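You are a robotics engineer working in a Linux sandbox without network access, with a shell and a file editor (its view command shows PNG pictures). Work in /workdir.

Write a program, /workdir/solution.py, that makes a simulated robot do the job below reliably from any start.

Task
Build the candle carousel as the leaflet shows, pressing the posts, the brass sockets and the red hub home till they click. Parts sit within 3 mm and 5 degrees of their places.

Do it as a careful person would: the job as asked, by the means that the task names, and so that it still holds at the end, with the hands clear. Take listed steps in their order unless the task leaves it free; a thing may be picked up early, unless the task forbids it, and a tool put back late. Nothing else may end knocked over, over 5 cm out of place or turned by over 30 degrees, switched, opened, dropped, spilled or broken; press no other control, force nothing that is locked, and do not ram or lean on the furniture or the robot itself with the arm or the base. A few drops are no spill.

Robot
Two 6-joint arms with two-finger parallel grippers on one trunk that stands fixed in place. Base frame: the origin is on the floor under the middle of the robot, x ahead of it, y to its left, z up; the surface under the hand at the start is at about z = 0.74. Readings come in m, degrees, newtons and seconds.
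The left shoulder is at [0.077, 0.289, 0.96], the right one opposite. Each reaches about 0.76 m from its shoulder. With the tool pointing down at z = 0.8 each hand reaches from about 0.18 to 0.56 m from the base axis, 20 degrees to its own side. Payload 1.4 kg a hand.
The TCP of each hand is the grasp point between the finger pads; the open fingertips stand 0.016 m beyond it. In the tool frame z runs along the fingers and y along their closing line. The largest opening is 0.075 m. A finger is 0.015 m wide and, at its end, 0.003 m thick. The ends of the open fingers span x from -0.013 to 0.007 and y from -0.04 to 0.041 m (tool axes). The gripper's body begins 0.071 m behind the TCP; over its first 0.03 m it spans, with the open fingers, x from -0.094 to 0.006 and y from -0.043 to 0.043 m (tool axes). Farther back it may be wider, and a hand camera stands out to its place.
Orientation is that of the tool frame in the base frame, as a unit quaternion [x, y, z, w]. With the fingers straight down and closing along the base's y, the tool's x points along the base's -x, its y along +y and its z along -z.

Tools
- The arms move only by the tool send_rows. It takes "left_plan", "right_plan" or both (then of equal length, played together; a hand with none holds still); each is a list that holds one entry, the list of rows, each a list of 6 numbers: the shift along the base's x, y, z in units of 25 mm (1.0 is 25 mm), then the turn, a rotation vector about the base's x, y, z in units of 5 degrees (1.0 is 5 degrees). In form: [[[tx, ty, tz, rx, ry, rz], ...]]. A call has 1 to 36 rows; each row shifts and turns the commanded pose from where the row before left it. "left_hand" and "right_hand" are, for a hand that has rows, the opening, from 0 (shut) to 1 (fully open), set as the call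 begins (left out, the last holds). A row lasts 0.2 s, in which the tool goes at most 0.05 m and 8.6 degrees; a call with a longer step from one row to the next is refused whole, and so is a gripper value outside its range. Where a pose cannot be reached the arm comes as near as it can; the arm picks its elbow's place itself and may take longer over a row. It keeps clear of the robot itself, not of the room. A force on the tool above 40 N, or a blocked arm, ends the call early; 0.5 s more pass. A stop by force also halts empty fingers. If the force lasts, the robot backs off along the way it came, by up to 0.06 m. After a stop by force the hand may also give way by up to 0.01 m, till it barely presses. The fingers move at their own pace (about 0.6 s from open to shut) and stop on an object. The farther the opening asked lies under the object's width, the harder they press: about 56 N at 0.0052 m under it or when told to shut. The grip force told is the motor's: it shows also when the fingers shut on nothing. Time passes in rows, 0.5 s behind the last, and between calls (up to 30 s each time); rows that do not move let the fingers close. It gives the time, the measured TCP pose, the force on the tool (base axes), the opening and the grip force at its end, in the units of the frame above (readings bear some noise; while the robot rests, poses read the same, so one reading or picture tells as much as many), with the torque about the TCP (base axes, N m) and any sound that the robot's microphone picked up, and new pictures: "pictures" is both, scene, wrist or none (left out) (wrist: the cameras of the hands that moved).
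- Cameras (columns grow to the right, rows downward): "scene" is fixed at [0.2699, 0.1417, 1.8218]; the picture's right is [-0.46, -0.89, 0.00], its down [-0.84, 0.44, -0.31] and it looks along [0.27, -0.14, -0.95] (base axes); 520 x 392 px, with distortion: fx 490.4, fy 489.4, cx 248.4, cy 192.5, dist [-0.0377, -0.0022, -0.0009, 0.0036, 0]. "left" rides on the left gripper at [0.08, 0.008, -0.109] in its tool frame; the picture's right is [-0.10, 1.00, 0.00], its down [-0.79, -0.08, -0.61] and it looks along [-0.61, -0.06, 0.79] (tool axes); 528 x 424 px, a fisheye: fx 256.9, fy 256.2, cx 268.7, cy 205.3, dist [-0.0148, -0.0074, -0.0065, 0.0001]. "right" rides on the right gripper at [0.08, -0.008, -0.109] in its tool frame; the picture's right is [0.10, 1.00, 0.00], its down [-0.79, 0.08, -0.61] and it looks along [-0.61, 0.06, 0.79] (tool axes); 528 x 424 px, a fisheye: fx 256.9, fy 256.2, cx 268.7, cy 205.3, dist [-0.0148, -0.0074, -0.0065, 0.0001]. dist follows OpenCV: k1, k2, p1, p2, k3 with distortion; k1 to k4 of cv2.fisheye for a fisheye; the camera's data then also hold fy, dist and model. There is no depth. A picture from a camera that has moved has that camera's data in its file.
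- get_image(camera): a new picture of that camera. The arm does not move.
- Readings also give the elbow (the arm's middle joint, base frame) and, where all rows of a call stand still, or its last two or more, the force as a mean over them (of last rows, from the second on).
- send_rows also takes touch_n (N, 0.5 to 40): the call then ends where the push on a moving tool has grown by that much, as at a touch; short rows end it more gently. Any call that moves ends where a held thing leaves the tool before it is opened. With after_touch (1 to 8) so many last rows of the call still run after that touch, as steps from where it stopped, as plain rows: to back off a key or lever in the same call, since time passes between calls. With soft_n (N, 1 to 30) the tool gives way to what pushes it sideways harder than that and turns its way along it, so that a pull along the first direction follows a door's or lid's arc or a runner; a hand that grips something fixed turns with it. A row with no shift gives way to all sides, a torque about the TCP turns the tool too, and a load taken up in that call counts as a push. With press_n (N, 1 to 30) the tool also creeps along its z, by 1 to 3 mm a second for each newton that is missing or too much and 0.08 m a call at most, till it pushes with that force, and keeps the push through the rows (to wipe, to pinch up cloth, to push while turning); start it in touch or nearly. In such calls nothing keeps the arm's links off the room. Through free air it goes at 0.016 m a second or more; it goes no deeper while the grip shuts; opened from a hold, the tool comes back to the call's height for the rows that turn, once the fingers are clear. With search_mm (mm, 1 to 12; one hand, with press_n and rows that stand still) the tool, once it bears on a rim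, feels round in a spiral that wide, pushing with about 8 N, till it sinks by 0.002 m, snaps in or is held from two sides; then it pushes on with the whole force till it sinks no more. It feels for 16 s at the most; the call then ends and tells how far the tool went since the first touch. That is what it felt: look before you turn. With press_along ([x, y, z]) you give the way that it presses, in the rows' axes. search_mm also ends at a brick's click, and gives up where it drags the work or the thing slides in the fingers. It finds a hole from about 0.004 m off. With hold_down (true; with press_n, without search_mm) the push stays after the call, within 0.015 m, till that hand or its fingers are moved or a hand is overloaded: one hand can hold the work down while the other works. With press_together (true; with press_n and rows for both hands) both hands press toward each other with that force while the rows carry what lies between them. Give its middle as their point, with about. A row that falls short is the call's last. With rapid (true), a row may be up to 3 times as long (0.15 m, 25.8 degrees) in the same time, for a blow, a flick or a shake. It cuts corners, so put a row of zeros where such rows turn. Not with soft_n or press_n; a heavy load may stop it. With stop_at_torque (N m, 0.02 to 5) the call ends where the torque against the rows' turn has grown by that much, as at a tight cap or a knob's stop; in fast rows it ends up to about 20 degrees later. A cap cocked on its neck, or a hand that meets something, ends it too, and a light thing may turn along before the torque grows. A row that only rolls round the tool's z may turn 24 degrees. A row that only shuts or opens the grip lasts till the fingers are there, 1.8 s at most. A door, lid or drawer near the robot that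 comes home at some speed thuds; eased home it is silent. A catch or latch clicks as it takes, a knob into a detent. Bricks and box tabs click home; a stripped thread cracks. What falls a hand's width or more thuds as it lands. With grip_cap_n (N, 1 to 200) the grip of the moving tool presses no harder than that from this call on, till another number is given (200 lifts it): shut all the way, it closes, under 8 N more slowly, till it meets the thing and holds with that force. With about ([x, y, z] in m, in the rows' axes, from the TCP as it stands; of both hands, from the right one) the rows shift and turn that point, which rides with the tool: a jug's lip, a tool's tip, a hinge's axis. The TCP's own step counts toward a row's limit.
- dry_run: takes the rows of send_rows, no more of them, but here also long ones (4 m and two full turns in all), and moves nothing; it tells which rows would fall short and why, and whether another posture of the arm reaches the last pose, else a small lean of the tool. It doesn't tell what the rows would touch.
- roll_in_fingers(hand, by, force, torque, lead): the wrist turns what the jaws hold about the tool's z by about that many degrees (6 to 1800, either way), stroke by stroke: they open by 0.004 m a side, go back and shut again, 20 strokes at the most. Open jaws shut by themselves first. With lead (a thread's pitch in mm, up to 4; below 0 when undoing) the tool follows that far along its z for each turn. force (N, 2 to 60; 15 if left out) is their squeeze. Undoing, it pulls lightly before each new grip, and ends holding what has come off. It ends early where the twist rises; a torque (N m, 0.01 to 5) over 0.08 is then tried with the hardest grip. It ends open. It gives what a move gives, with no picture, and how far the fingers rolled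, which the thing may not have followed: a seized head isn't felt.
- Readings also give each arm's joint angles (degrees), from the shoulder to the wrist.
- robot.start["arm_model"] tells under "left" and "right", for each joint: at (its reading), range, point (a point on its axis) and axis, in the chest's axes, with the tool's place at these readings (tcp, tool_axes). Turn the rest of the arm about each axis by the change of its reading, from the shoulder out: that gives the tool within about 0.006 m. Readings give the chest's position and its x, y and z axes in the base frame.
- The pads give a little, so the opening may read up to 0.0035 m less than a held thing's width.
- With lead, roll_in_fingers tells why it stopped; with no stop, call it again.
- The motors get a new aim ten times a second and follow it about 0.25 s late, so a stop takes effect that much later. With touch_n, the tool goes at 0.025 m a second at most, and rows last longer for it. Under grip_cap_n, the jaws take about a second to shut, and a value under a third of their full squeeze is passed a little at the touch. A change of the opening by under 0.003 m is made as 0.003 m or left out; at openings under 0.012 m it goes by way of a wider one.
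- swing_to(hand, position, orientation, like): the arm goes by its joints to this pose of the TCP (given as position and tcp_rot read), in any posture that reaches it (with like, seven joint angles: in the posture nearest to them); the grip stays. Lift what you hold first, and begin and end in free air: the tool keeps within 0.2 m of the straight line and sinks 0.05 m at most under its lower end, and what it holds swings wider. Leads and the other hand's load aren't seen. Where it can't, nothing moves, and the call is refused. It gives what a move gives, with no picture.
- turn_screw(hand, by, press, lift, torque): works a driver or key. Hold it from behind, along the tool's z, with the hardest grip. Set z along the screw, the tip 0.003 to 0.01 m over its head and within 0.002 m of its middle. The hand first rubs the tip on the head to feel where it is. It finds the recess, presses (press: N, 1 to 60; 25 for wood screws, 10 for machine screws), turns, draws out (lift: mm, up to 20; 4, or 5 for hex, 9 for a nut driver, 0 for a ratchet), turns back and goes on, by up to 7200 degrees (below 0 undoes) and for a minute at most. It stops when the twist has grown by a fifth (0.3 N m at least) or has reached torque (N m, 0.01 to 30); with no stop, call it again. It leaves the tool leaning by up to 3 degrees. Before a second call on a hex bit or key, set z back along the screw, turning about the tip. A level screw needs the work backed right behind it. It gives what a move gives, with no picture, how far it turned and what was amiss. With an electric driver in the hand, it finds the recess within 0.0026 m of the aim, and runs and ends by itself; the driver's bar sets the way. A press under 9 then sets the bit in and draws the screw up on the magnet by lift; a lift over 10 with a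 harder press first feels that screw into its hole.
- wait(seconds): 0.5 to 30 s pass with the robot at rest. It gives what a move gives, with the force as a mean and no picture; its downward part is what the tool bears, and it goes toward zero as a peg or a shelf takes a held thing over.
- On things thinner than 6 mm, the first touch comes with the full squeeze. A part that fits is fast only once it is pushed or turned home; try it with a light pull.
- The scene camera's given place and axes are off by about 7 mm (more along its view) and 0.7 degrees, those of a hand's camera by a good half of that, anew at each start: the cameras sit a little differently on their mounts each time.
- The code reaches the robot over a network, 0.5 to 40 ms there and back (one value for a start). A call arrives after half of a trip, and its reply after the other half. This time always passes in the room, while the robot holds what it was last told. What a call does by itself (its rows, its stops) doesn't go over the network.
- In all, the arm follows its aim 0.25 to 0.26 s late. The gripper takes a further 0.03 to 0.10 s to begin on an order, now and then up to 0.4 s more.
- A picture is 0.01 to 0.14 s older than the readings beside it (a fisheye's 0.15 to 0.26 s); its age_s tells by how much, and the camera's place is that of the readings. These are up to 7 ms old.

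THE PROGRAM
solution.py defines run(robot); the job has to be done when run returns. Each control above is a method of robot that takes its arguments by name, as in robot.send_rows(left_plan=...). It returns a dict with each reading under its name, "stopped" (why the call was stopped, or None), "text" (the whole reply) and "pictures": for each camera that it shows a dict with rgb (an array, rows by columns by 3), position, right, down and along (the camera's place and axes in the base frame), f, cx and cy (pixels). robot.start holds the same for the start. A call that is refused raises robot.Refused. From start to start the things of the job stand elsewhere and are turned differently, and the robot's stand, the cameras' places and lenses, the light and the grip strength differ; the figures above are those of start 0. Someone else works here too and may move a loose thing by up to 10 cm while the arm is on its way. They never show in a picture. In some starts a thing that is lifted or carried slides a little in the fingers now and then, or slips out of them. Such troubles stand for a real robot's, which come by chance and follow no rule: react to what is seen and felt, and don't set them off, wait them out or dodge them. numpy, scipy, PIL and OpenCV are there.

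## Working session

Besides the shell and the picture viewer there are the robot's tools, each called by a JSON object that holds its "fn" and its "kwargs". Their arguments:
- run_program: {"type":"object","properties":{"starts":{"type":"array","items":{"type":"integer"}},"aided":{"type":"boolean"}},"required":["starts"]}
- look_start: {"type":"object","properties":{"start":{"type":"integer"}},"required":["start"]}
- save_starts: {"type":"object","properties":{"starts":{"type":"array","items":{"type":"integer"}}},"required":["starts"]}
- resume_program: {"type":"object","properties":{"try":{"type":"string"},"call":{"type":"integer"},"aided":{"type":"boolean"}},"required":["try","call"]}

Start 0 reads:
clock: 0.0
left_position: [0.3191, 0.0907, 0.9626]
left_tcp_rot: [0.008, 1.0, -0.011, 0.001]
left_contact_force: [-0.9, 0.1, 0.4]
left_moment: [-0.02, 0.0, -0.02]
left_width: 0.0751
left_grasp_force: 0.0
left_joint angles: [34.3, 20.6, 0.0, 84.0, 74.5, 89.0, 33.3]
left_elbow: [0.1529, 0.2361, 1.2072]
right_position: [0.2351, -0.4909, 0.9589]
right_tcp_rot: [0.009, 1.0, 0.001, -0.014]
right_contact_force: [0.0, 0.3, 0.2]
right_moment: [-0.05, 0.04, -0.02]
right_width: 0.0751
right_grasp_force: 0.0
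right_joint angles: [-40.6, 5.6, 0.0, 103.8, 71.9, 91.0, -39.6]
right_elbow: [0.0949, -0.3302, 1.2231]
chest position: [0.0001, 0.0001, 0.9601]
chest axes: [[1.0, 0.0, 0.0], [0.0, 1.0, 0.0], [0.0, 0.0, 1.0]]
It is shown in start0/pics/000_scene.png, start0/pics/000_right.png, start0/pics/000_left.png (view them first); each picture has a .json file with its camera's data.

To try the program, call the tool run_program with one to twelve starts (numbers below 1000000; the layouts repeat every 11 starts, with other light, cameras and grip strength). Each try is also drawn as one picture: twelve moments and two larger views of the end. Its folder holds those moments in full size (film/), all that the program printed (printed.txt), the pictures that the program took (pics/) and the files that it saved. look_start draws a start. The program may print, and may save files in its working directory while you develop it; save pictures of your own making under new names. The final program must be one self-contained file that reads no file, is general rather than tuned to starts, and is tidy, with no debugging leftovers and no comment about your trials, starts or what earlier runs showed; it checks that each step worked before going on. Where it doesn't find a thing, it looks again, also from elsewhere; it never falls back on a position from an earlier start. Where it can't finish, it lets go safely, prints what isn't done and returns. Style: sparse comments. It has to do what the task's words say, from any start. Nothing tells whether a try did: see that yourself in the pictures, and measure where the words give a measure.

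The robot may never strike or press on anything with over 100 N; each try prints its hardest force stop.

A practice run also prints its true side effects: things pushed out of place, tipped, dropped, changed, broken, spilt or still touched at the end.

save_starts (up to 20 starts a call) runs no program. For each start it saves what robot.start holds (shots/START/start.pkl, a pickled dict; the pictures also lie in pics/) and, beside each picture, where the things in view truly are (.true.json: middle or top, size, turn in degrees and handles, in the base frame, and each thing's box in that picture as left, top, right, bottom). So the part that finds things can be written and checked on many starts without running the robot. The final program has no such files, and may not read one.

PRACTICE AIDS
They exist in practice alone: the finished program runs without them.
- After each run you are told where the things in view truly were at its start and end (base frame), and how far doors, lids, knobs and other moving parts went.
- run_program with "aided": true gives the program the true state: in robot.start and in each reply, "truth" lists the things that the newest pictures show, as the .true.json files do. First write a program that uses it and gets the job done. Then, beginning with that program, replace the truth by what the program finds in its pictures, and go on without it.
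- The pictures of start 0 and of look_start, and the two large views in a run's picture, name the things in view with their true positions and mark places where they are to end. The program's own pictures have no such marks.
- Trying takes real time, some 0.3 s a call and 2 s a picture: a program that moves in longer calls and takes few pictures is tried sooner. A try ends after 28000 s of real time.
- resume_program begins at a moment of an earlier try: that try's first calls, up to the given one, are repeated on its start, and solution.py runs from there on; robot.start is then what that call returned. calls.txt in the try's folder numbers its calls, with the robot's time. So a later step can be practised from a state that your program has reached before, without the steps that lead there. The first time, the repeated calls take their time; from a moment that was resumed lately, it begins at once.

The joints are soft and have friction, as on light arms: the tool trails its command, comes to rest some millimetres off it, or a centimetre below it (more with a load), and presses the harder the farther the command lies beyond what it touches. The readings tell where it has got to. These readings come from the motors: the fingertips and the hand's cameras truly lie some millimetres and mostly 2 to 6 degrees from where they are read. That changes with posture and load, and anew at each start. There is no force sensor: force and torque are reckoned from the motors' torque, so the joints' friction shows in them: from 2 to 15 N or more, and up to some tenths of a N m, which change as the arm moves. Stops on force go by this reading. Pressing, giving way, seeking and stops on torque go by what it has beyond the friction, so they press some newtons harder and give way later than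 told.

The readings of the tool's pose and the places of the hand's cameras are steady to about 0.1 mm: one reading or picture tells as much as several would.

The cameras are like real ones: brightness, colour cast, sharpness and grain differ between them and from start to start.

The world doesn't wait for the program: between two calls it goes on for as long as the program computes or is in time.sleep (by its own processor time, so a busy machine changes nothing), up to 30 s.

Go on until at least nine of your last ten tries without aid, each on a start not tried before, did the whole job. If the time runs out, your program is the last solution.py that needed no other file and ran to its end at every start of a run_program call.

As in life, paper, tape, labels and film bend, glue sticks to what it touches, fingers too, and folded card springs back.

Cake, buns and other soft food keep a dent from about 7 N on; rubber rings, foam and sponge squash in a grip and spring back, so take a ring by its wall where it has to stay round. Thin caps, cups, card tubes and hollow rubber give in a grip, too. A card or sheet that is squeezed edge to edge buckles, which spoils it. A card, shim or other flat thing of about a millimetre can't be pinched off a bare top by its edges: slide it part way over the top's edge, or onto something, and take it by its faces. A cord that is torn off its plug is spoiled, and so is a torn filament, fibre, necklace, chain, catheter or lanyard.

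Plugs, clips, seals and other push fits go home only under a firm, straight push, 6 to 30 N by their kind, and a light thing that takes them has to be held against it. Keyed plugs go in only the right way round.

```bash
cd /workdir; ls -laR . | head -50; cat start0/pics/*.json; nproc; free -g; python3 -c "import sys, numpy, scipy, cv2, PIL; print(sys.version, numpy.__version__, scipy.__version__, cv2.__version__, PIL.__version__)"
```

```text
.:
total 16
drwxr-xr-x  4 agent agent 4096 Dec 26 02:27 .
drwxr-xr-x 22 root  root  4096 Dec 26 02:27 ..
drwxr-xr-x  2 agent agent 4096 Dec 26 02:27 pics
drwxr-xr-x  3 agent agent 4096 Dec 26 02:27 start0

./pics:
total 8
drwxr-xr-x 2 agent agent 4096 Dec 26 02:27 .
drwxr-xr-x 4 agent agent 4096 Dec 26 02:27 ..

./start0:
total 12
drwxr-xr-x 3 agent agent 4096 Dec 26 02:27 .
drwxr-xr-x 4 agent agent 4096 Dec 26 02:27 ..
drwxr-xr-x 2 agent agent 4096 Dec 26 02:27 pics

./start0/pics:
total 1072
drwxr-xr-x 2 agent agent   4096 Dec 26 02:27 .
drwxr-xr-x 3 agent agent   4096 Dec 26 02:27 ..
-rw-r--r-- 1 agent agent    278 Jan  1  1970 000_left.json
-rw-r--r-- 1 agent agent 394647 Jan  1  1970 000_left.png
-rw-r--r-- 1 agent agent    276 Jan  1  1970 000_right.json
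-rw-r--r-- 1 agent agent 292814 Jan  1  1970 000_right.png
-rw-r--r-- 1 agent agent    278 Jan  1  1970 000_scene.json
-rw-r--r-- 1 agent agent 382573 Jan  1  1970 000_scene.png
{"position": [0.2386, 0.1017, 1.0712], "right": [0.1155, 0.9932, -0.0205], "down": [0.7841, -0.0784, 0.6157], "along": [0.6098, -0.0871, -0.7877], "f": 256.9, "cx": 268.7, "cy": 205.3, "fy": 256.2, "dist": [-0.0148, -0.0074, -0.0065, 0.0001], "model": "fisheye", "age_s": 0.187}{"position": [0.1591, -0.4992, 1.071], "right": [-0.0787, 0.9968, 0.0053], "down": [0.8054, 0.0605, 0.5896], "along": [0.5874, 0.0506, -0.8077], "f": 256.9, "cx": 268.7, "cy": 205.3, "fy": 256.2, "dist": [-0.0148, -0.0074, -0.0065, 0.0001], "model": "fisheye", "age_s": 0.175}{"position": [0.2699, 0.1417, 1.8218], "right": [-0.4631, -0.8863, 0.0], "down": [-0.8437, 0.4409, -0.3064], "along": [0.2715, -0.1419, -0.9519], "f": 490.4, "cx": 248.4, "cy": 192.5, "fy": 489.4, "dist": [-0.0377, -0.0022, -0.0009, 0.0036, 0], "model": "radial", "age_s": 0.09}2
               total        used        free      shared  buff/cache   available
Mem:               3           0           3           0           0           3
Swap:              0           0           0
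3.13.15 (main, Aug  5 2026, 12:25:43) [GCC 15.3.0] 2.3.5 1.16.1 4.12.0 12.3.0
```

View /workdir/start0/pics/000_scene.png

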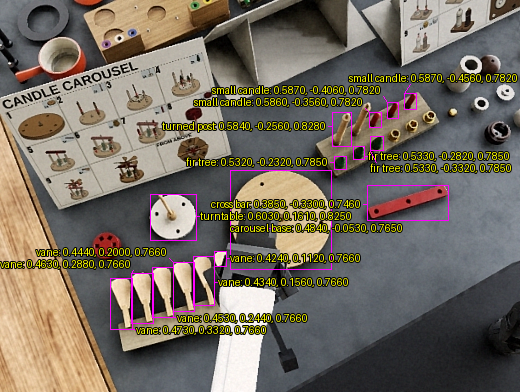

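View /workdir/start0/pics/000_right.png

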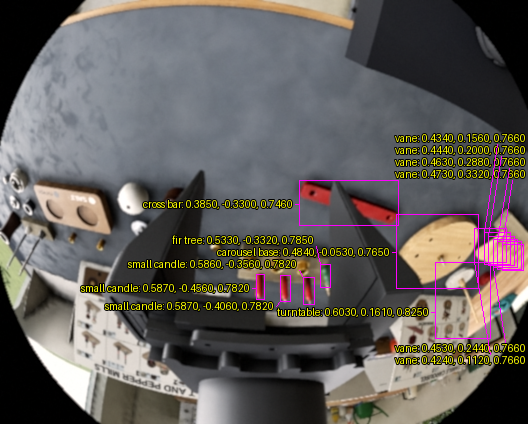

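View /workdir/start0/pics/000_left.png

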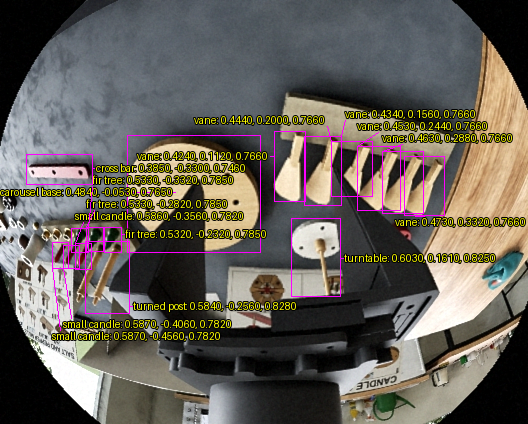

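{"fn": "save_starts", "kwargs": {"starts": [0,1,2,3,4,5,6,7,8,9,10]}}

```text
shots/0: start.pkl, pics/000_scene.true.json, pics/000_right.true.json, pics/000_left.true.json
shots/1: start.pkl, pics/000_scene.true.json, pics/000_right.true.json, pics/000_left.true.json
shots/2: start.pkl, pics/000_scene.true.json, pics/000_right.true.json, pics/000_left.true.json
shots/3: start.pkl, pics/000_scene.true.json, pics/000_right.true.json, pics/000_left.true.json
shots/4: start.pkl, pics/000_scene.true.json, pics/000_right.true.json, pics/000_left.true.json
shots/5: start.pkl, pics/000_scene.true.json, pics/000_right.true.json, pics/000_left.true.json
shots/6: start.pkl, pics/000_scene.true.json, pics/000_right.true.json, pics/000_left.true.json
shots/7: start.pkl, pics/000_scene.true.json, pics/000_right.true.json, pics/000_left.true.json
shots/8: start.pkl, pics/000_scene.true.json, pics/000_right.true.json, pics/000_left.true.json
shots/9: start.pkl, pics/000_scene.true.json, pics/000_right.true.json, pics/000_left.true.json
shots/10: start.pkl, pics/000_scene.true.json, pics/000_right.true.json, pics/000_left.true.json
```

```bash
cd /workdir; ls -R shots/0; for c in scene left right; do python3 -c "
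import json
d=json.load(open('shots/0/pics/000_$c.true.json'))
print(type(d))
if isinstance(d,dict):
    for k,v in d.items():
        if isinstance(v,list):
            print(k)
            for x in v: print('  ',x)
        else: print(k,v)
else:
    for x in d: print(x)
"; done; python3 -c "
import pickle
d=pickle.load(open('shots/0/start.pkl','rb'))
for k,v in d.items():
    if k=='pictures':
        for c,p in v.items(): print(c,{a:(b.shape if a=='rgb' else b) for a,b in p.items()})
    else: print(k,v)
"
```

```text
shots/0:
pics
start.pkl

shots/0/pics:
000_left.json
000_left.png
000_left.true.json
000_right.json
000_right.png
000_right.true.json
000_scene.json
000_scene.png
000_scene.true.json
<class 'dict'>
time_s 0.0
things
   {'name': 'carousel base', 'centre': [0.484, -0.053, 0.765], 'size': [0.224, 0.224, 0.05], 'yaw': -90.0, 'tilt': 0, 'foot_top_z': [0.74, 0.79], 'box': [230, 170, 331, 269]}
   {'name': 'turntable', 'centre': [0.603, 0.161, 0.825], 'size': [0.104, 0.104, 0.17], 'yaw': -97.0, 'tilt': 0, 'foot_top_z': [0.74, 0.91], 'box': [150, 194, 196, 240]}
   {'name': 'fir tree', 'centre': [0.532, -0.232, 0.785], 'size': [0.024, 0.024, 0.062], 'yaw': 1.0, 'tilt': 0, 'foot_top_z': [0.754, 0.816], 'box': [334, 156, 346, 169]}
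   {'name': 'small candle', 'centre': [0.586, -0.356, 0.782], 'size': [0.014, 0.014, 0.071], 'yaw': 1.0, 'tilt': 0, 'foot_top_z': [0.746, 0.817], 'box': [369, 112, 381, 127]}
   {'name': 'fir tree', 'centre': [0.533, -0.282, 0.785], 'size': [0.024, 0.024, 0.062], 'yaw': 1.0, 'tilt': 0, 'foot_top_z': [0.755, 0.816], 'box': [353, 146, 364, 159]}
   {'name': 'small candle', 'centre': [0.587, -0.406, 0.782], 'size': [0.014, 0.014, 0.071], 'yaw': 1.0, 'tilt': 0, 'foot_top_z': [0.746, 0.817], 'box': [387, 102, 398, 118]}
   {'name': 'fir tree', 'centre': [0.533, -0.332, 0.785], 'size': [0.024, 0.024, 0.062], 'yaw': 1.0, 'tilt': 0, 'foot_top_z': [0.755, 0.816], 'box': [370, 136, 383, 150]}
   {'name': 'small candle', 'centre': [0.587, -0.456, 0.782], 'size': [0.014, 0.014, 0.071], 'yaw': 1.0, 'tilt': 0, 'foot_top_z': [0.746, 0.817], 'box': [404, 93, 416, 109]}
   {'name': 'cross bar', 'centre': [0.385, -0.33, 0.746], 'size': [0.19, 0.026, 0.012], 'yaw': -100.0, 'tilt': 0, 'foot_top_z': [0.74, 0.752], 'box': [367, 185, 448, 220]}
   {'name': 'vane', 'centre': [0.473, 0.332, 0.766], 'size': [0.106, 0.038, 0.037], 'yaw': -12.0, 'tilt': 2, 'foot_top_z': [0.746, 0.787], 'box': [110, 278, 132, 329]}
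   {'name': 'vane', 'centre': [0.463, 0.288, 0.766], 'size': [0.106, 0.038, 0.037], 'yaw': -12.0, 'tilt': 2, 'foot_top_z': [0.746, 0.787], 'box': [131, 273, 153, 323]}
   {'name': 'vane', 'centre': [0.453, 0.244, 0.766], 'size': [0.106, 0.038, 0.037], 'yaw': -12.0, 'tilt': 2, 'foot_top_z': [0.746, 0.787], 'box': [152, 267, 173, 317]}
   {'name': 'vane', 'centre': [0.444, 0.2, 0.766], 'size': [0.106, 0.038, 0.037], 'yaw': -12.0, 'tilt': 2, 'foot_top_z': [0.746, 0.787], 'box': [173, 262, 194, 311]}
   {'name': 'vane', 'centre': [0.434, 0.156, 0.766], 'size': [0.106, 0.038, 0.037], 'yaw': -12.0, 'tilt': 2, 'foot_top_z': [0.746, 0.787], 'box': [193, 256, 214, 305]}
   {'name': 'vane', 'centre': [0.424, 0.112, 0.766], 'size': [0.106, 0.038, 0.037], 'yaw': -12.0, 'tilt': 2, 'foot_top_z': [0.746, 0.787], 'box': [214, 251, 226, 266]}
   {'name': 'turned post', 'centre': [0.584, -0.256, 0.828], 'size': [0.019, 0.019, 0.16], 'yaw': 1.0, 'tilt': 0, 'foot_top_z': [0.748, 0.908], 'box': [332, 112, 351, 146]}
<class 'dict'>
time_s 0.0
things
   {'name': 'carousel base', 'centre': [0.484, -0.053, 0.765], 'size': [0.224, 0.224, 0.05], 'yaw': -90.0, 'tilt': 0, 'foot_top_z': [0.74, 0.79], 'box': [127, 135, 260, 252]}
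   {'name': 'turntable', 'centre': [0.603, 0.161, 0.825], 'size': [0.104, 0.104, 0.17], 'yaw': -97.0, 'tilt': 0, 'foot_top_z': [0.74, 0.91], 'box': [291, 218, 340, 296]}
   {'name': 'fir tree', 'centre': [0.532, -0.232, 0.785], 'size': [0.024, 0.024, 0.062], 'yaw': 1.0, 'tilt': 0, 'foot_top_z': [0.754, 0.816], 'box': [104, 227, 121, 252]}
   {'name': 'small candle', 'centre': [0.586, -0.356, 0.782], 'size': [0.014, 0.014, 0.071], 'yaw': 1.0, 'tilt': 0, 'foot_top_z': [0.746, 0.817], 'box': [75, 243, 91, 269]}
   {'name': 'fir tree', 'centre': [0.533, -0.282, 0.785], 'size': [0.024, 0.024, 0.062], 'yaw': 1.0, 'tilt': 0, 'foot_top_z': [0.755, 0.816], 'box': [86, 227, 103, 251]}
   {'name': 'small candle', 'centre': [0.587, -0.406, 0.782], 'size': [0.014, 0.014, 0.071], 'yaw': 1.0, 'tilt': 0, 'foot_top_z': [0.746, 0.817], 'box': [63, 245, 79, 268]}
   {'name': 'fir tree', 'centre': [0.533, -0.332, 0.785], 'size': [0.024, 0.024, 0.062], 'yaw': 1.0, 'tilt': 0, 'foot_top_z': [0.755, 0.816], 'box': [71, 228, 88, 252]}
   {'name': 'small candle', 'centre': [0.587, -0.456, 0.782], 'size': [0.014, 0.014, 0.071], 'yaw': 1.0, 'tilt': 0, 'foot_top_z': [0.746, 0.817], 'box': [52, 242, 68, 268]}
   {'name': 'cross bar', 'centre': [0.385, -0.33, 0.746], 'size': [0.19, 0.026, 0.012], 'yaw': -100.0, 'tilt': 0, 'foot_top_z': [0.74, 0.752], 'box': [26, 154, 92, 184]}
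   {'name': 'vane', 'centre': [0.473, 0.332, 0.766], 'size': [0.106, 0.038, 0.037], 'yaw': -12.0, 'tilt': 2, 'foot_top_z': [0.746, 0.787], 'box': [404, 156, 444, 215]}
   {'name': 'vane', 'centre': [0.463, 0.288, 0.766], 'size': [0.106, 0.038, 0.037], 'yaw': -12.0, 'tilt': 2, 'foot_top_z': [0.746, 0.787], 'box': [382, 151, 423, 213]}
   {'name': 'vane', 'centre': [0.453, 0.244, 0.766], 'size': [0.106, 0.038, 0.037], 'yaw': -12.0, 'tilt': 2, 'foot_top_z': [0.746, 0.787], 'box': [357, 146, 400, 210]}
   {'name': 'vane', 'centre': [0.444, 0.2, 0.766], 'size': [0.106, 0.038, 0.037], 'yaw': -12.0, 'tilt': 2, 'foot_top_z': [0.746, 0.787], 'box': [331, 141, 372, 196]}
   {'name': 'vane', 'centre': [0.434, 0.156, 0.766], 'size': [0.106, 0.038, 0.037], 'yaw': -12.0, 'tilt': 2, 'foot_top_z': [0.746, 0.787], 'box': [304, 136, 341, 205]}
   {'name': 'vane', 'centre': [0.424, 0.112, 0.766], 'size': [0.106, 0.038, 0.037], 'yaw': -12.0, 'tilt': 2, 'foot_top_z': [0.746, 0.787], 'box': [274, 131, 305, 201]}
   {'name': 'turned post', 'centre': [0.584, -0.256, 0.828], 'size': [0.019, 0.019, 0.16], 'yaw': 1.0, 'tilt': 0, 'foot_top_z': [0.748, 0.908], 'box': [85, 241, 129, 313]}
<class 'dict'>
time_s 0.0
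things
   {'name': 'carousel base', 'centre': [0.484, -0.053, 0.765], 'size': [0.224, 0.224, 0.05], 'yaw': -90.0, 'tilt': 0, 'foot_top_z': [0.74, 0.79], 'box': [396, 214, 478, 288]}
   {'name': 'turntable', 'centre': [0.603, 0.161, 0.825], 'size': [0.104, 0.104, 0.17], 'yaw': -97.0, 'tilt': 0, 'foot_top_z': [0.74, 0.91], 'box': [435, 262, 490, 338]}
   {'name': 'fir tree', 'centre': [0.532, -0.232, 0.785], 'size': [0.024, 0.024, 0.062], 'yaw': 1.0, 'tilt': 0, 'foot_top_z': [0.754, 0.816]}
   {'name': 'small candle', 'centre': [0.586, -0.356, 0.782], 'size': [0.014, 0.014, 0.071], 'yaw': 1.0, 'tilt': 0, 'foot_top_z': [0.746, 0.817], 'box': [303, 277, 314, 304]}
   {'name': 'fir tree', 'centre': [0.533, -0.282, 0.785], 'size': [0.024, 0.024, 0.062], 'yaw': 1.0, 'tilt': 0, 'foot_top_z': [0.755, 0.816]}
   {'name': 'small candle', 'centre': [0.587, -0.406, 0.782], 'size': [0.014, 0.014, 0.071], 'yaw': 1.0, 'tilt': 0, 'foot_top_z': [0.746, 0.817], 'box': [280, 275, 290, 301]}
   {'name': 'fir tree', 'centre': [0.533, -0.332, 0.785], 'size': [0.024, 0.024, 0.062], 'yaw': 1.0, 'tilt': 0, 'foot_top_z': [0.755, 0.816], 'box': [320, 264, 330, 287]}
   {'name': 'small candle', 'centre': [0.587, -0.456, 0.782], 'size': [0.014, 0.014, 0.071], 'yaw': 1.0, 'tilt': 0, 'foot_top_z': [0.746, 0.817], 'box': [256, 274, 264, 299]}
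   {'name': 'cross bar', 'centre': [0.385, -0.33, 0.746], 'size': [0.19, 0.026, 0.012], 'yaw': -100.0, 'tilt': 0, 'foot_top_z': [0.74, 0.752], 'box': [299, 180, 398, 225]}
   {'name': 'vane', 'centre': [0.473, 0.332, 0.766], 'size': [0.106, 0.038, 0.037], 'yaw': -12.0, 'tilt': 2, 'foot_top_z': [0.746, 0.787], 'box': [502, 244, 523, 270]}
   {'name': 'vane', 'centre': [0.463, 0.288, 0.766], 'size': [0.106, 0.038, 0.037], 'yaw': -12.0, 'tilt': 2, 'foot_top_z': [0.746, 0.787], 'box': [497, 241, 521, 269]}
   {'name': 'vane', 'centre': [0.453, 0.244, 0.766], 'size': [0.106, 0.038, 0.037], 'yaw': -12.0, 'tilt': 2, 'foot_top_z': [0.746, 0.787], 'box': [493, 239, 517, 267]}
   {'name': 'vane', 'centre': [0.444, 0.2, 0.766], 'size': [0.106, 0.038, 0.037], 'yaw': -12.0, 'tilt': 2, 'foot_top_z': [0.746, 0.787], 'box': [488, 236, 514, 265]}
   {'name': 'vane', 'centre': [0.434, 0.156, 0.766], 'size': [0.106, 0.038, 0.037], 'yaw': -12.0, 'tilt': 2, 'foot_top_z': [0.746, 0.787], 'box': [484, 232, 510, 264]}
   {'name': 'vane', 'centre': [0.424, 0.112, 0.766], 'size': [0.106, 0.038, 0.037], 'yaw': -12.0, 'tilt': 2, 'foot_top_z': [0.746, 0.787], 'box': [474, 228, 506, 262]}
   {'name': 'turned post', 'centre': [0.584, -0.256, 0.828], 'size': [0.019, 0.019, 0.16], 'yaw': 1.0, 'tilt': 0, 'foot_top_z': [0.748, 0.908]}
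stopped None
text clock: 0.0
left_position: [0.3191, 0.0907, 0.9626]
left_tcp_rot: [0.008, 1.0, -0.011, 0.001]
left_contact_force: [-0.9, 0.1, 0.4]
left_moment: [-0.02, 0.0, -0.02]
left_width: 0.0751
left_grasp_force: 0.0
left_joint angles: [34.3, 20.6, 0.0, 84.0, 74.5, 89.0, 33.3]
left_elbow: [0.1529, 0.2361, 1.2072]
right_position: [0.2351, -0.4909, 0.9589]
right_tcp_rot: [0.009, 1.0, 0.001, -0.014]
right_contact_force: [0.0, 0.3, 0.2]
right_moment: [-0.05, 0.04, -0.02]
right_width: 0.0751
right_grasp_force: 0.0
right_joint angles: [-40.6, 5.6, 0.0, 103.8, 71.9, 91.0, -39.6]
right_elbow: [0.0949, -0.3302, 1.2231]
chest position: [0.0001, 0.0001, 0.9601]
chest axes: [[1.0, 0.0, 0.0], [0.0, 1.0, 0.0], [0.0, 0.0, 1.0]]
clock 0.0
left_position [0.3191, 0.0907, 0.9626]
left_tcp_rot [0.008, 1.0, -0.011, 0.001]
left_contact_force [-0.9, 0.1, 0.4]
left_moment [-0.02, 0.0, -0.02]
left_width 0.0751
left_grasp_force 0.0
left_joint angles [34.3, 20.6, 0.0, 84.0, 74.5, 89.0, 33.3]
left_elbow [0.1529, 0.2361, 1.2072]
right_position [0.2351, -0.4909, 0.9589]
right_tcp_rot [0.009, 1.0, 0.001, -0.014]
right_contact_force [0.0, 0.3, 0.2]
right_moment [-0.05, 0.04, -0.02]
right_width 0.0751
right_grasp_force 0.0
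right_joint angles [-40.6, 5.6, 0.0, 103.8, 71.9, 91.0, -39.6]
right_elbow [0.0949, -0.3302, 1.2231]
chest position [0.0001, 0.0001, 0.9601]
chest axes [[1.0, 0.0, 0.0], [0.0, 1.0, 0.0], [0.0, 0.0, 1.0]]
scene {'position': array([0.2699, 0.1417, 1.8218]), 'right': array([-0.4631, -0.8863,  0.    ]), 'down': array([-0.8437,  0.4409, -0.3064]), 'along': array([ 0.2715, -0.1419, -0.9519]), 'f': 490.4, 'cx': 248.4, 'cy': 192.5, 'fy': 489.4, 'dist': array([-0.0377, -0.0022, -0.0009,  0.0036,  0.    ]), 'model': 'radial', 'age_s': 0.09, 'rgb': (392, 520, 3)}
right {'position': array([ 0.1591, -0.4992,  1.071 ]), 'right': array([-0.0787,  0.9968,  0.0053]), 'down': array([0.8054, 0.0605, 0.5896]), 'along': array([ 0.5874,  0.0506, -0.8077]), 'f': 256.9, 'cx': 268.7, 'cy': 205.3, 'fy': 256.2, 'dist': array([-0.0148, -0.0074, -0.0065,  0.0001]), 'model': 'fisheye', 'age_s': 0.175, 'rgb': (424, 528, 3)}
left {'position': array([0.2386, 0.1017, 1.0712]), 'right': array([ 0.1155,  0.9932, -0.0205]), 'down': array([ 0.7841, -0.0784,  0.6157]), 'along': array([ 0.6098, -0.0871, -0.7877]), 'f': 256.9, 'cx': 268.7, 'cy': 205.3, 'fy': 256.2, 'dist': array([-0.0148, -0.0074, -0.0065,  0.0001]), 'model': 'fisheye', 'age_s': 0.187, 'rgb': (424, 528, 3)}
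arm_model {'left': {'at': [34.29, 20.64, 0.0, 84.02, 74.55, 89.03, 33.35], 'range': [[-148.0, 173.0], [-88.0, 118.0], [0.0, 0.0], [2.0, 175.0], [-88.0, 88.0], [2.0, 178.0], [-118.0, 118.0]], 'point': [[0.06, 0.3, -0.0409], [0.0765, 0.2887, 0.0], [0.0765, 0.2887, 0.0], [0.1534, 0.2363, 0.247], [0.3618, 0.0942, 0.2431], [0.3953, 0.0714, 0.1696], [0.3627, 0.0928, 0.1338]], 'axis': [[0.0, 0.0, -1.0], [0.5634, 0.8262, 0.0], [0.0, 0.0, 0.0], [0.5634, 0.8262, 0.0], [0.5634, 0.8262, 0.0], [0.8261, -0.5634, 0.0138], [-0.0018, 0.0218, 0.9998]], 'slides': [False, False, False, False, False, False, False], 'tcp': [0.3189, 0.0907, 0.0027], 'tool_axes': [[-0.9999, 0.0166, -0.0022], [0.0166, 0.9996, -0.0218], [0.0018, -0.0218, -0.9998]]}, 'right': {'at': [-40.6, 5.61, 0.0, 103.78, 71.94, 90.98, -39.63], 'range': [[-148.0, 173.0], [-88.0, 118.0], [0.0, 0.0], [2.0, 175.0], [-88.0, 88.0], [2.0, 178.0], [-118.0, 118.0]], 'point': [[0.06, -0.3, -0.0409], [0.0752, -0.313, 0.0], [0.0752, -0.313, 0.0], [0.0948, -0.3298, 0.2627], [0.2854, -0.4932, 0.238], [0.3141, -0.5178, 0.1631], [0.2831, -0.492, 0.1287]], 'axis': [[0.0, 0.0, 1.0], [0.6508, 0.7592, 0.0], [0.0, 0.0, 0.0], [0.6508, 0.7592, 0.0], [0.6508, 0.7592, 0.0], [-0.759, 0.6506, 0.0232], [-0.0287, 0.0022, -0.9996]], 'slides': [False, False, False, False, False, False, False], 'tcp': [0.2353, -0.491, -0.001], 'tool_axes': [[-0.9994, 0.0168, 0.0287], [0.0169, 0.9999, 0.0017], [-0.0287, 0.0022, -0.9996]]}}
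```

```bash
cd /workdir; mkdir -p view; python3 -c "
from PIL import Image
im=Image.open('shots/0/pics/000_scene.png'); im.resize((1560,1176),Image.LANCZOS).save('view/a.png')
im.crop((0,40,260,220)).resize((1560,1080),Image.LANCZOS).save('view/b.png')
W=Image.new('RGB',(520*3,392*4))
for i in range(11):
    W.paste(Image.open(f'shots/{i}/pics/000_scene.png'),(520*(i%3),392*(i//3)))
W.save('view/c.png')
"
```

```text
(no output)
```

View /workdir/view/a.png

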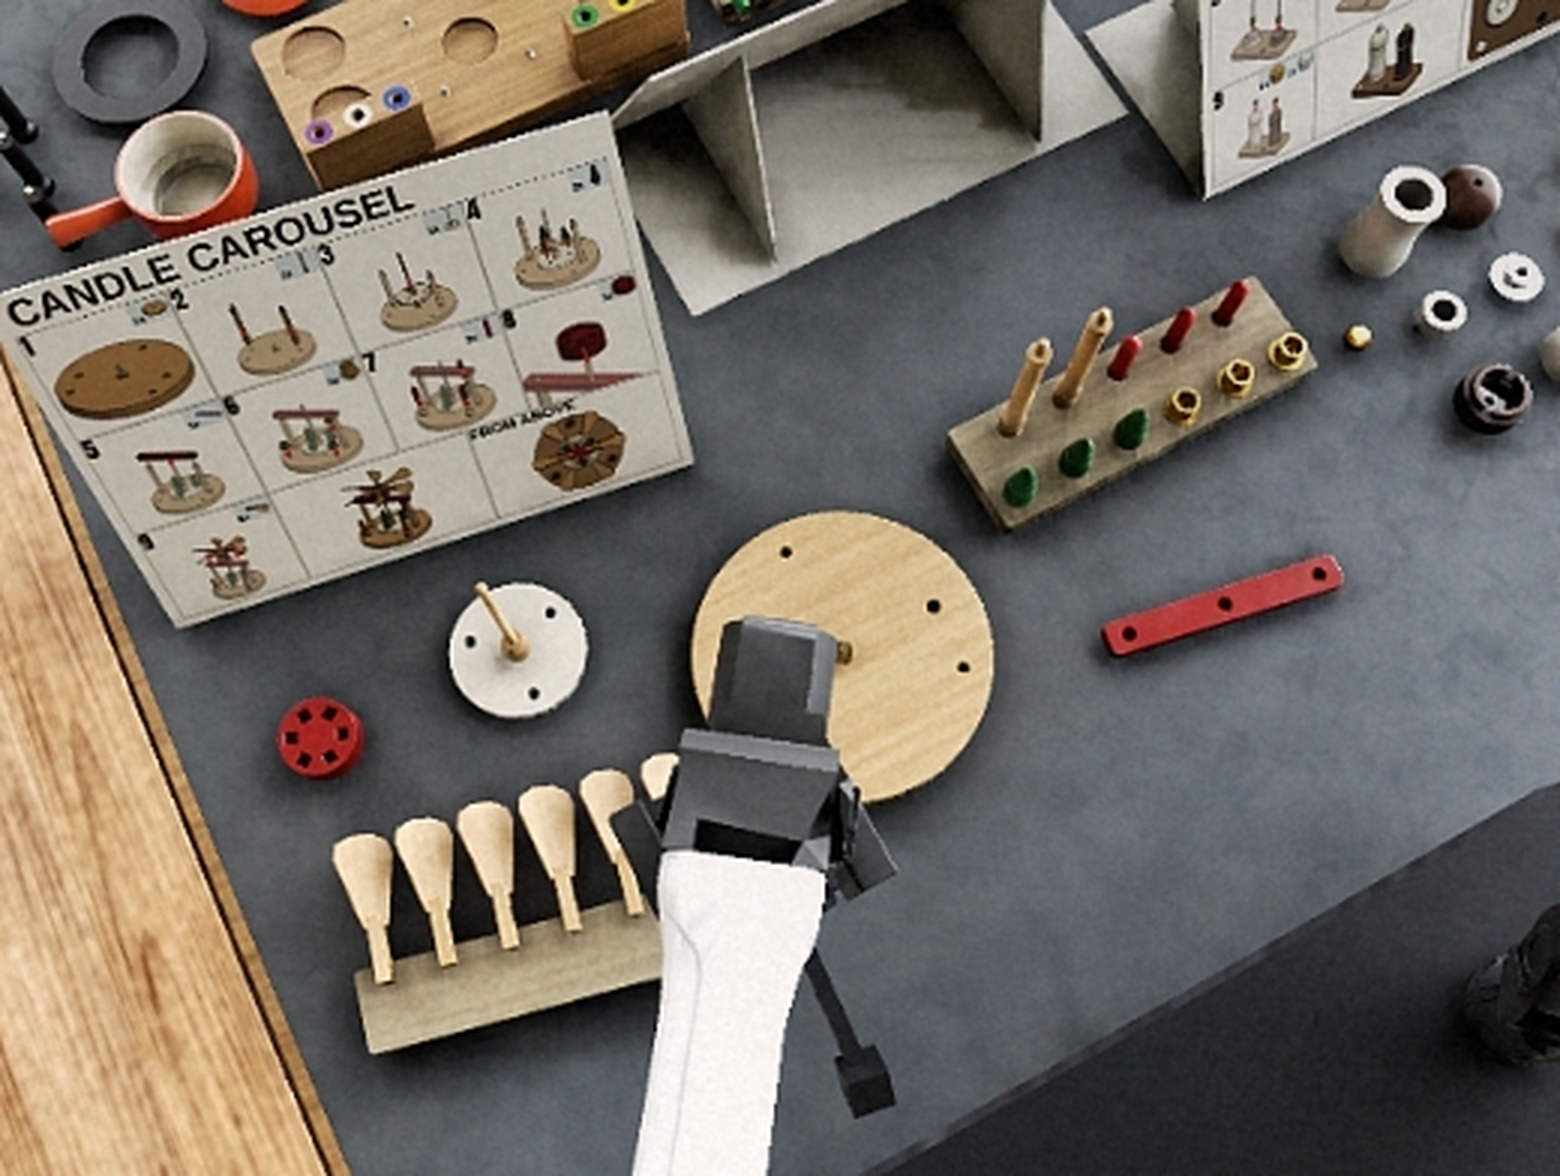

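View /workdir/view/b.png

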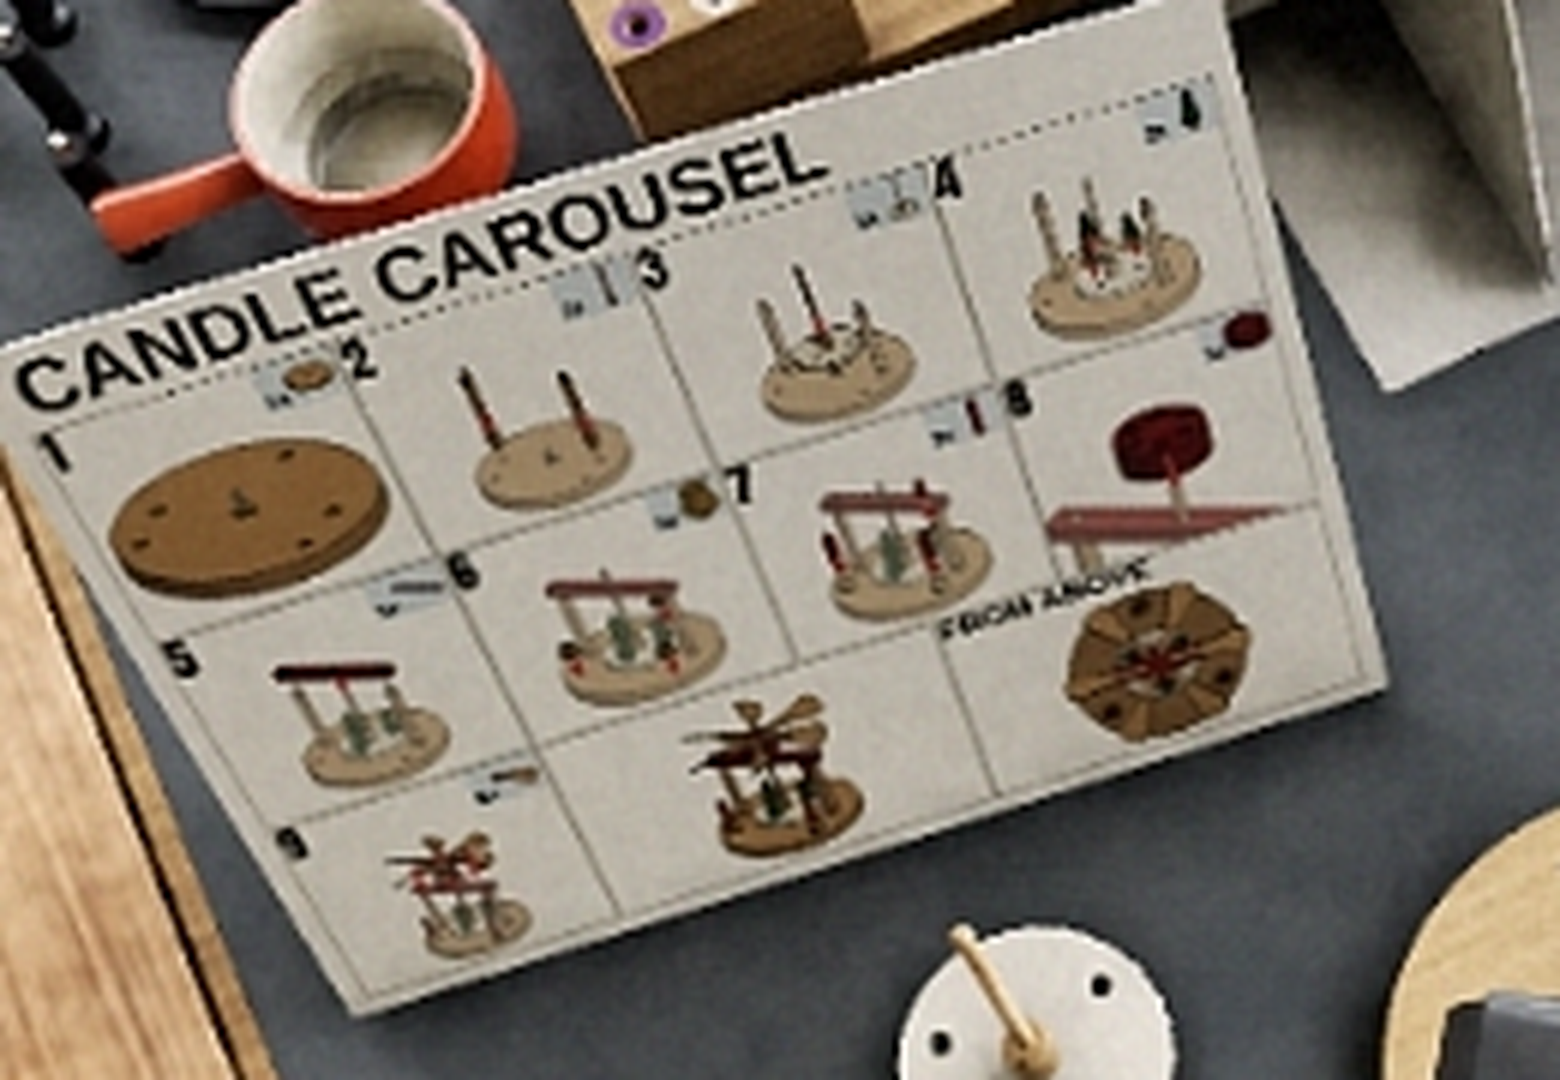

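View /workdir/view/c.png

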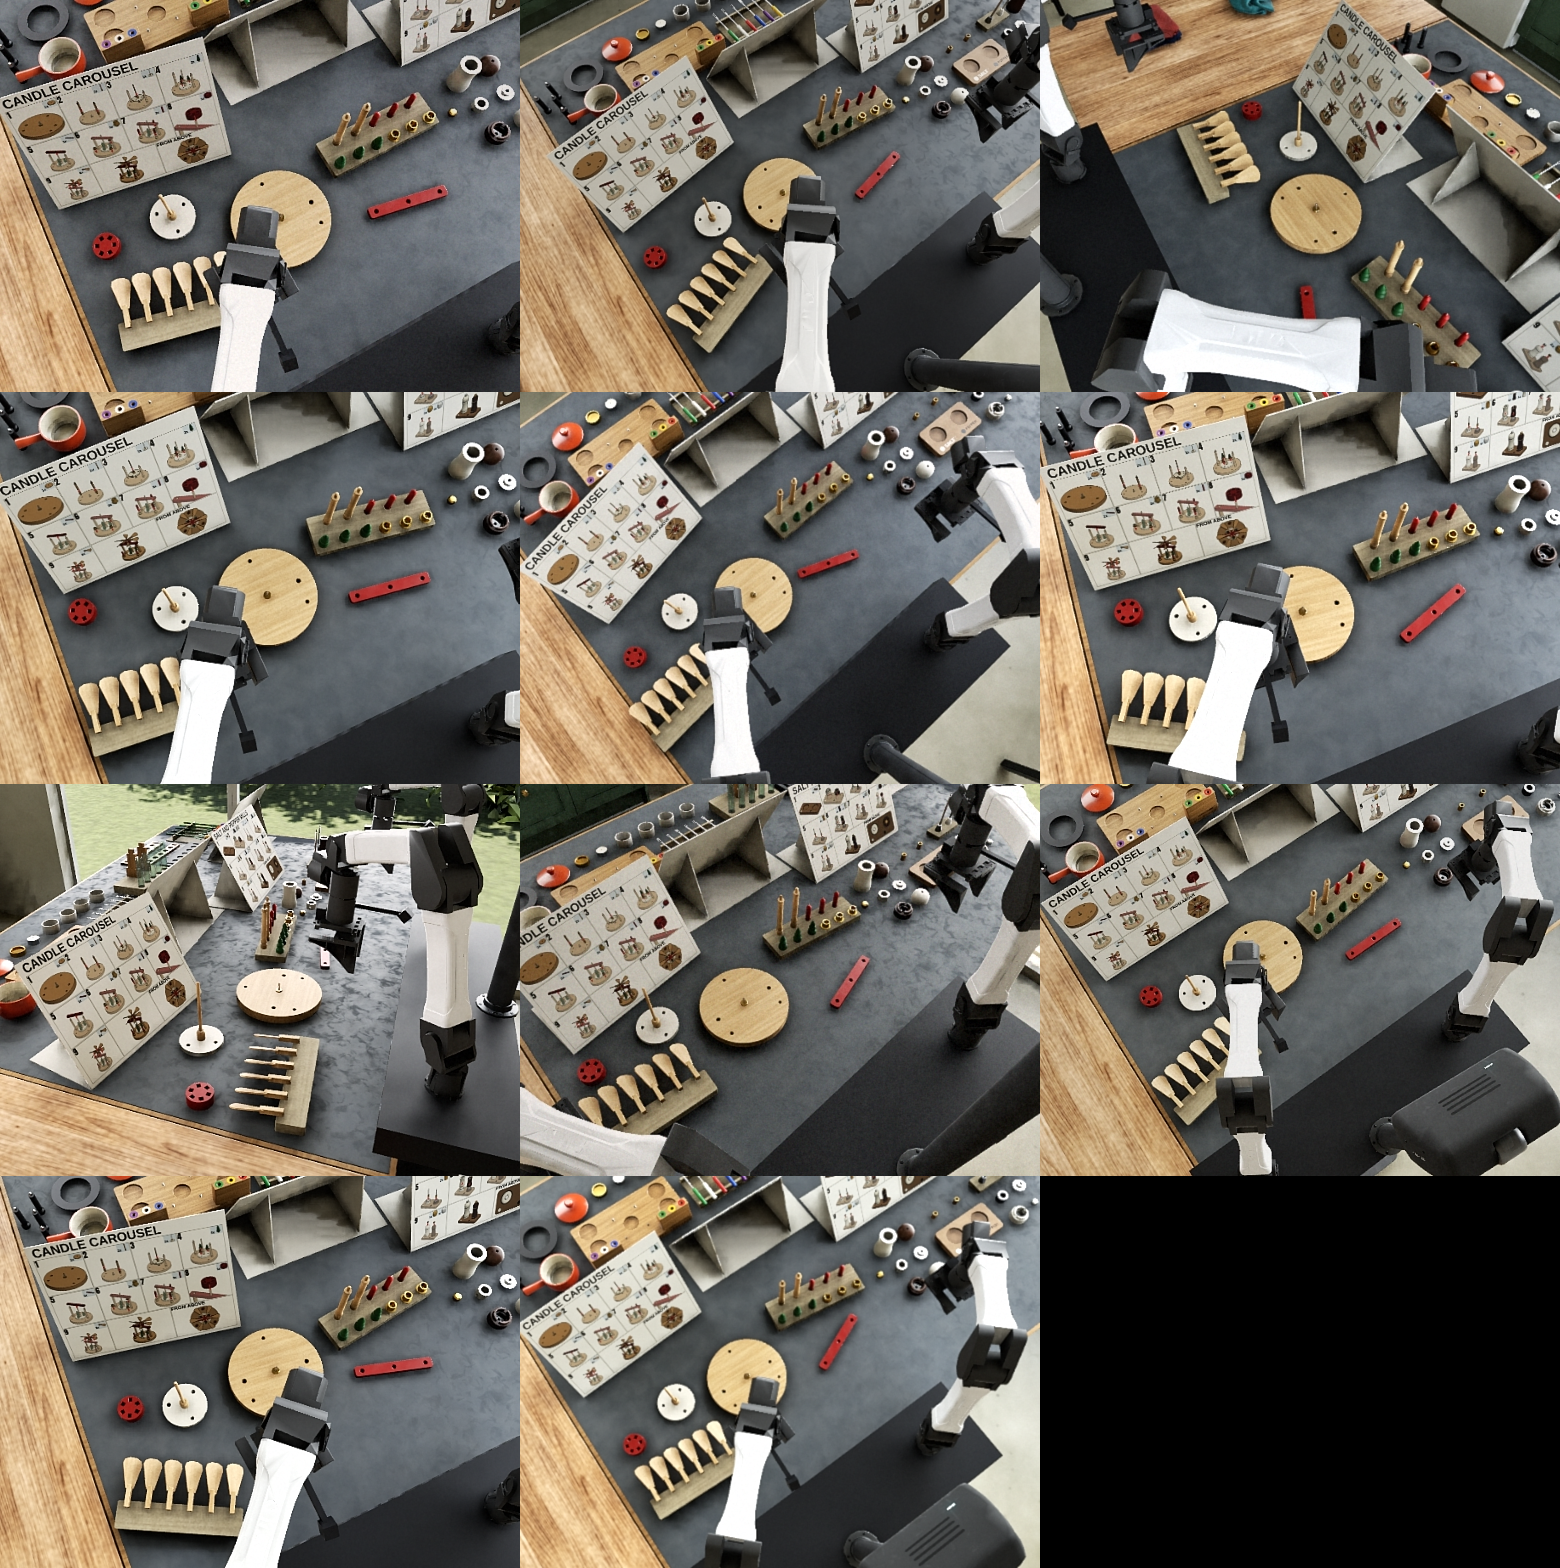

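{"fn": "look_start", "kwargs": {"start": 6}}

```text
clock: 0.0
left_position: [0.2678, 0.0665, 0.9619]
left_tcp_rot: [0.008, 1.0, 0.002, 0.013]
left_contact_force: [-0.4, 0.6, 0.3]
left_moment: [-0.02, -0.01, 0.0]
left_width: 0.0749
left_grasp_force: 0.3
left_joint angles: [43.4, 14.9, 0.0, 91.5, 72.6, 91.1, 42.5]
left_elbow: [0.124, 0.24, 1.2149]
right_position: [0.2448, -0.4832, 0.985]
right_tcp_rot: [0.007, 1.0, 0.0, -0.005]
right_contact_force: [1.4, -0.5, 0.8]
right_moment: [-0.02, -0.03, 0.0]
right_width: 0.0749
right_grasp_force: 0.0
right_joint angles: [-38.6, 5.1, 0.0, 98.3, 77.1, 90.4, -37.7]
right_elbow: [0.0941, -0.3269, 1.223]
chest position: [-0.0001, -0.0001, 0.96]
chest axes: [[1.0, 0.0, 0.0], [0.0, 1.0, 0.0], [0.0, 0.0, 1.0]]
pictures: runs/002_start6/pics/000_scene.png, runs/002_start6/pics/000_right.png, runs/002_start6/pics/000_left.png
```

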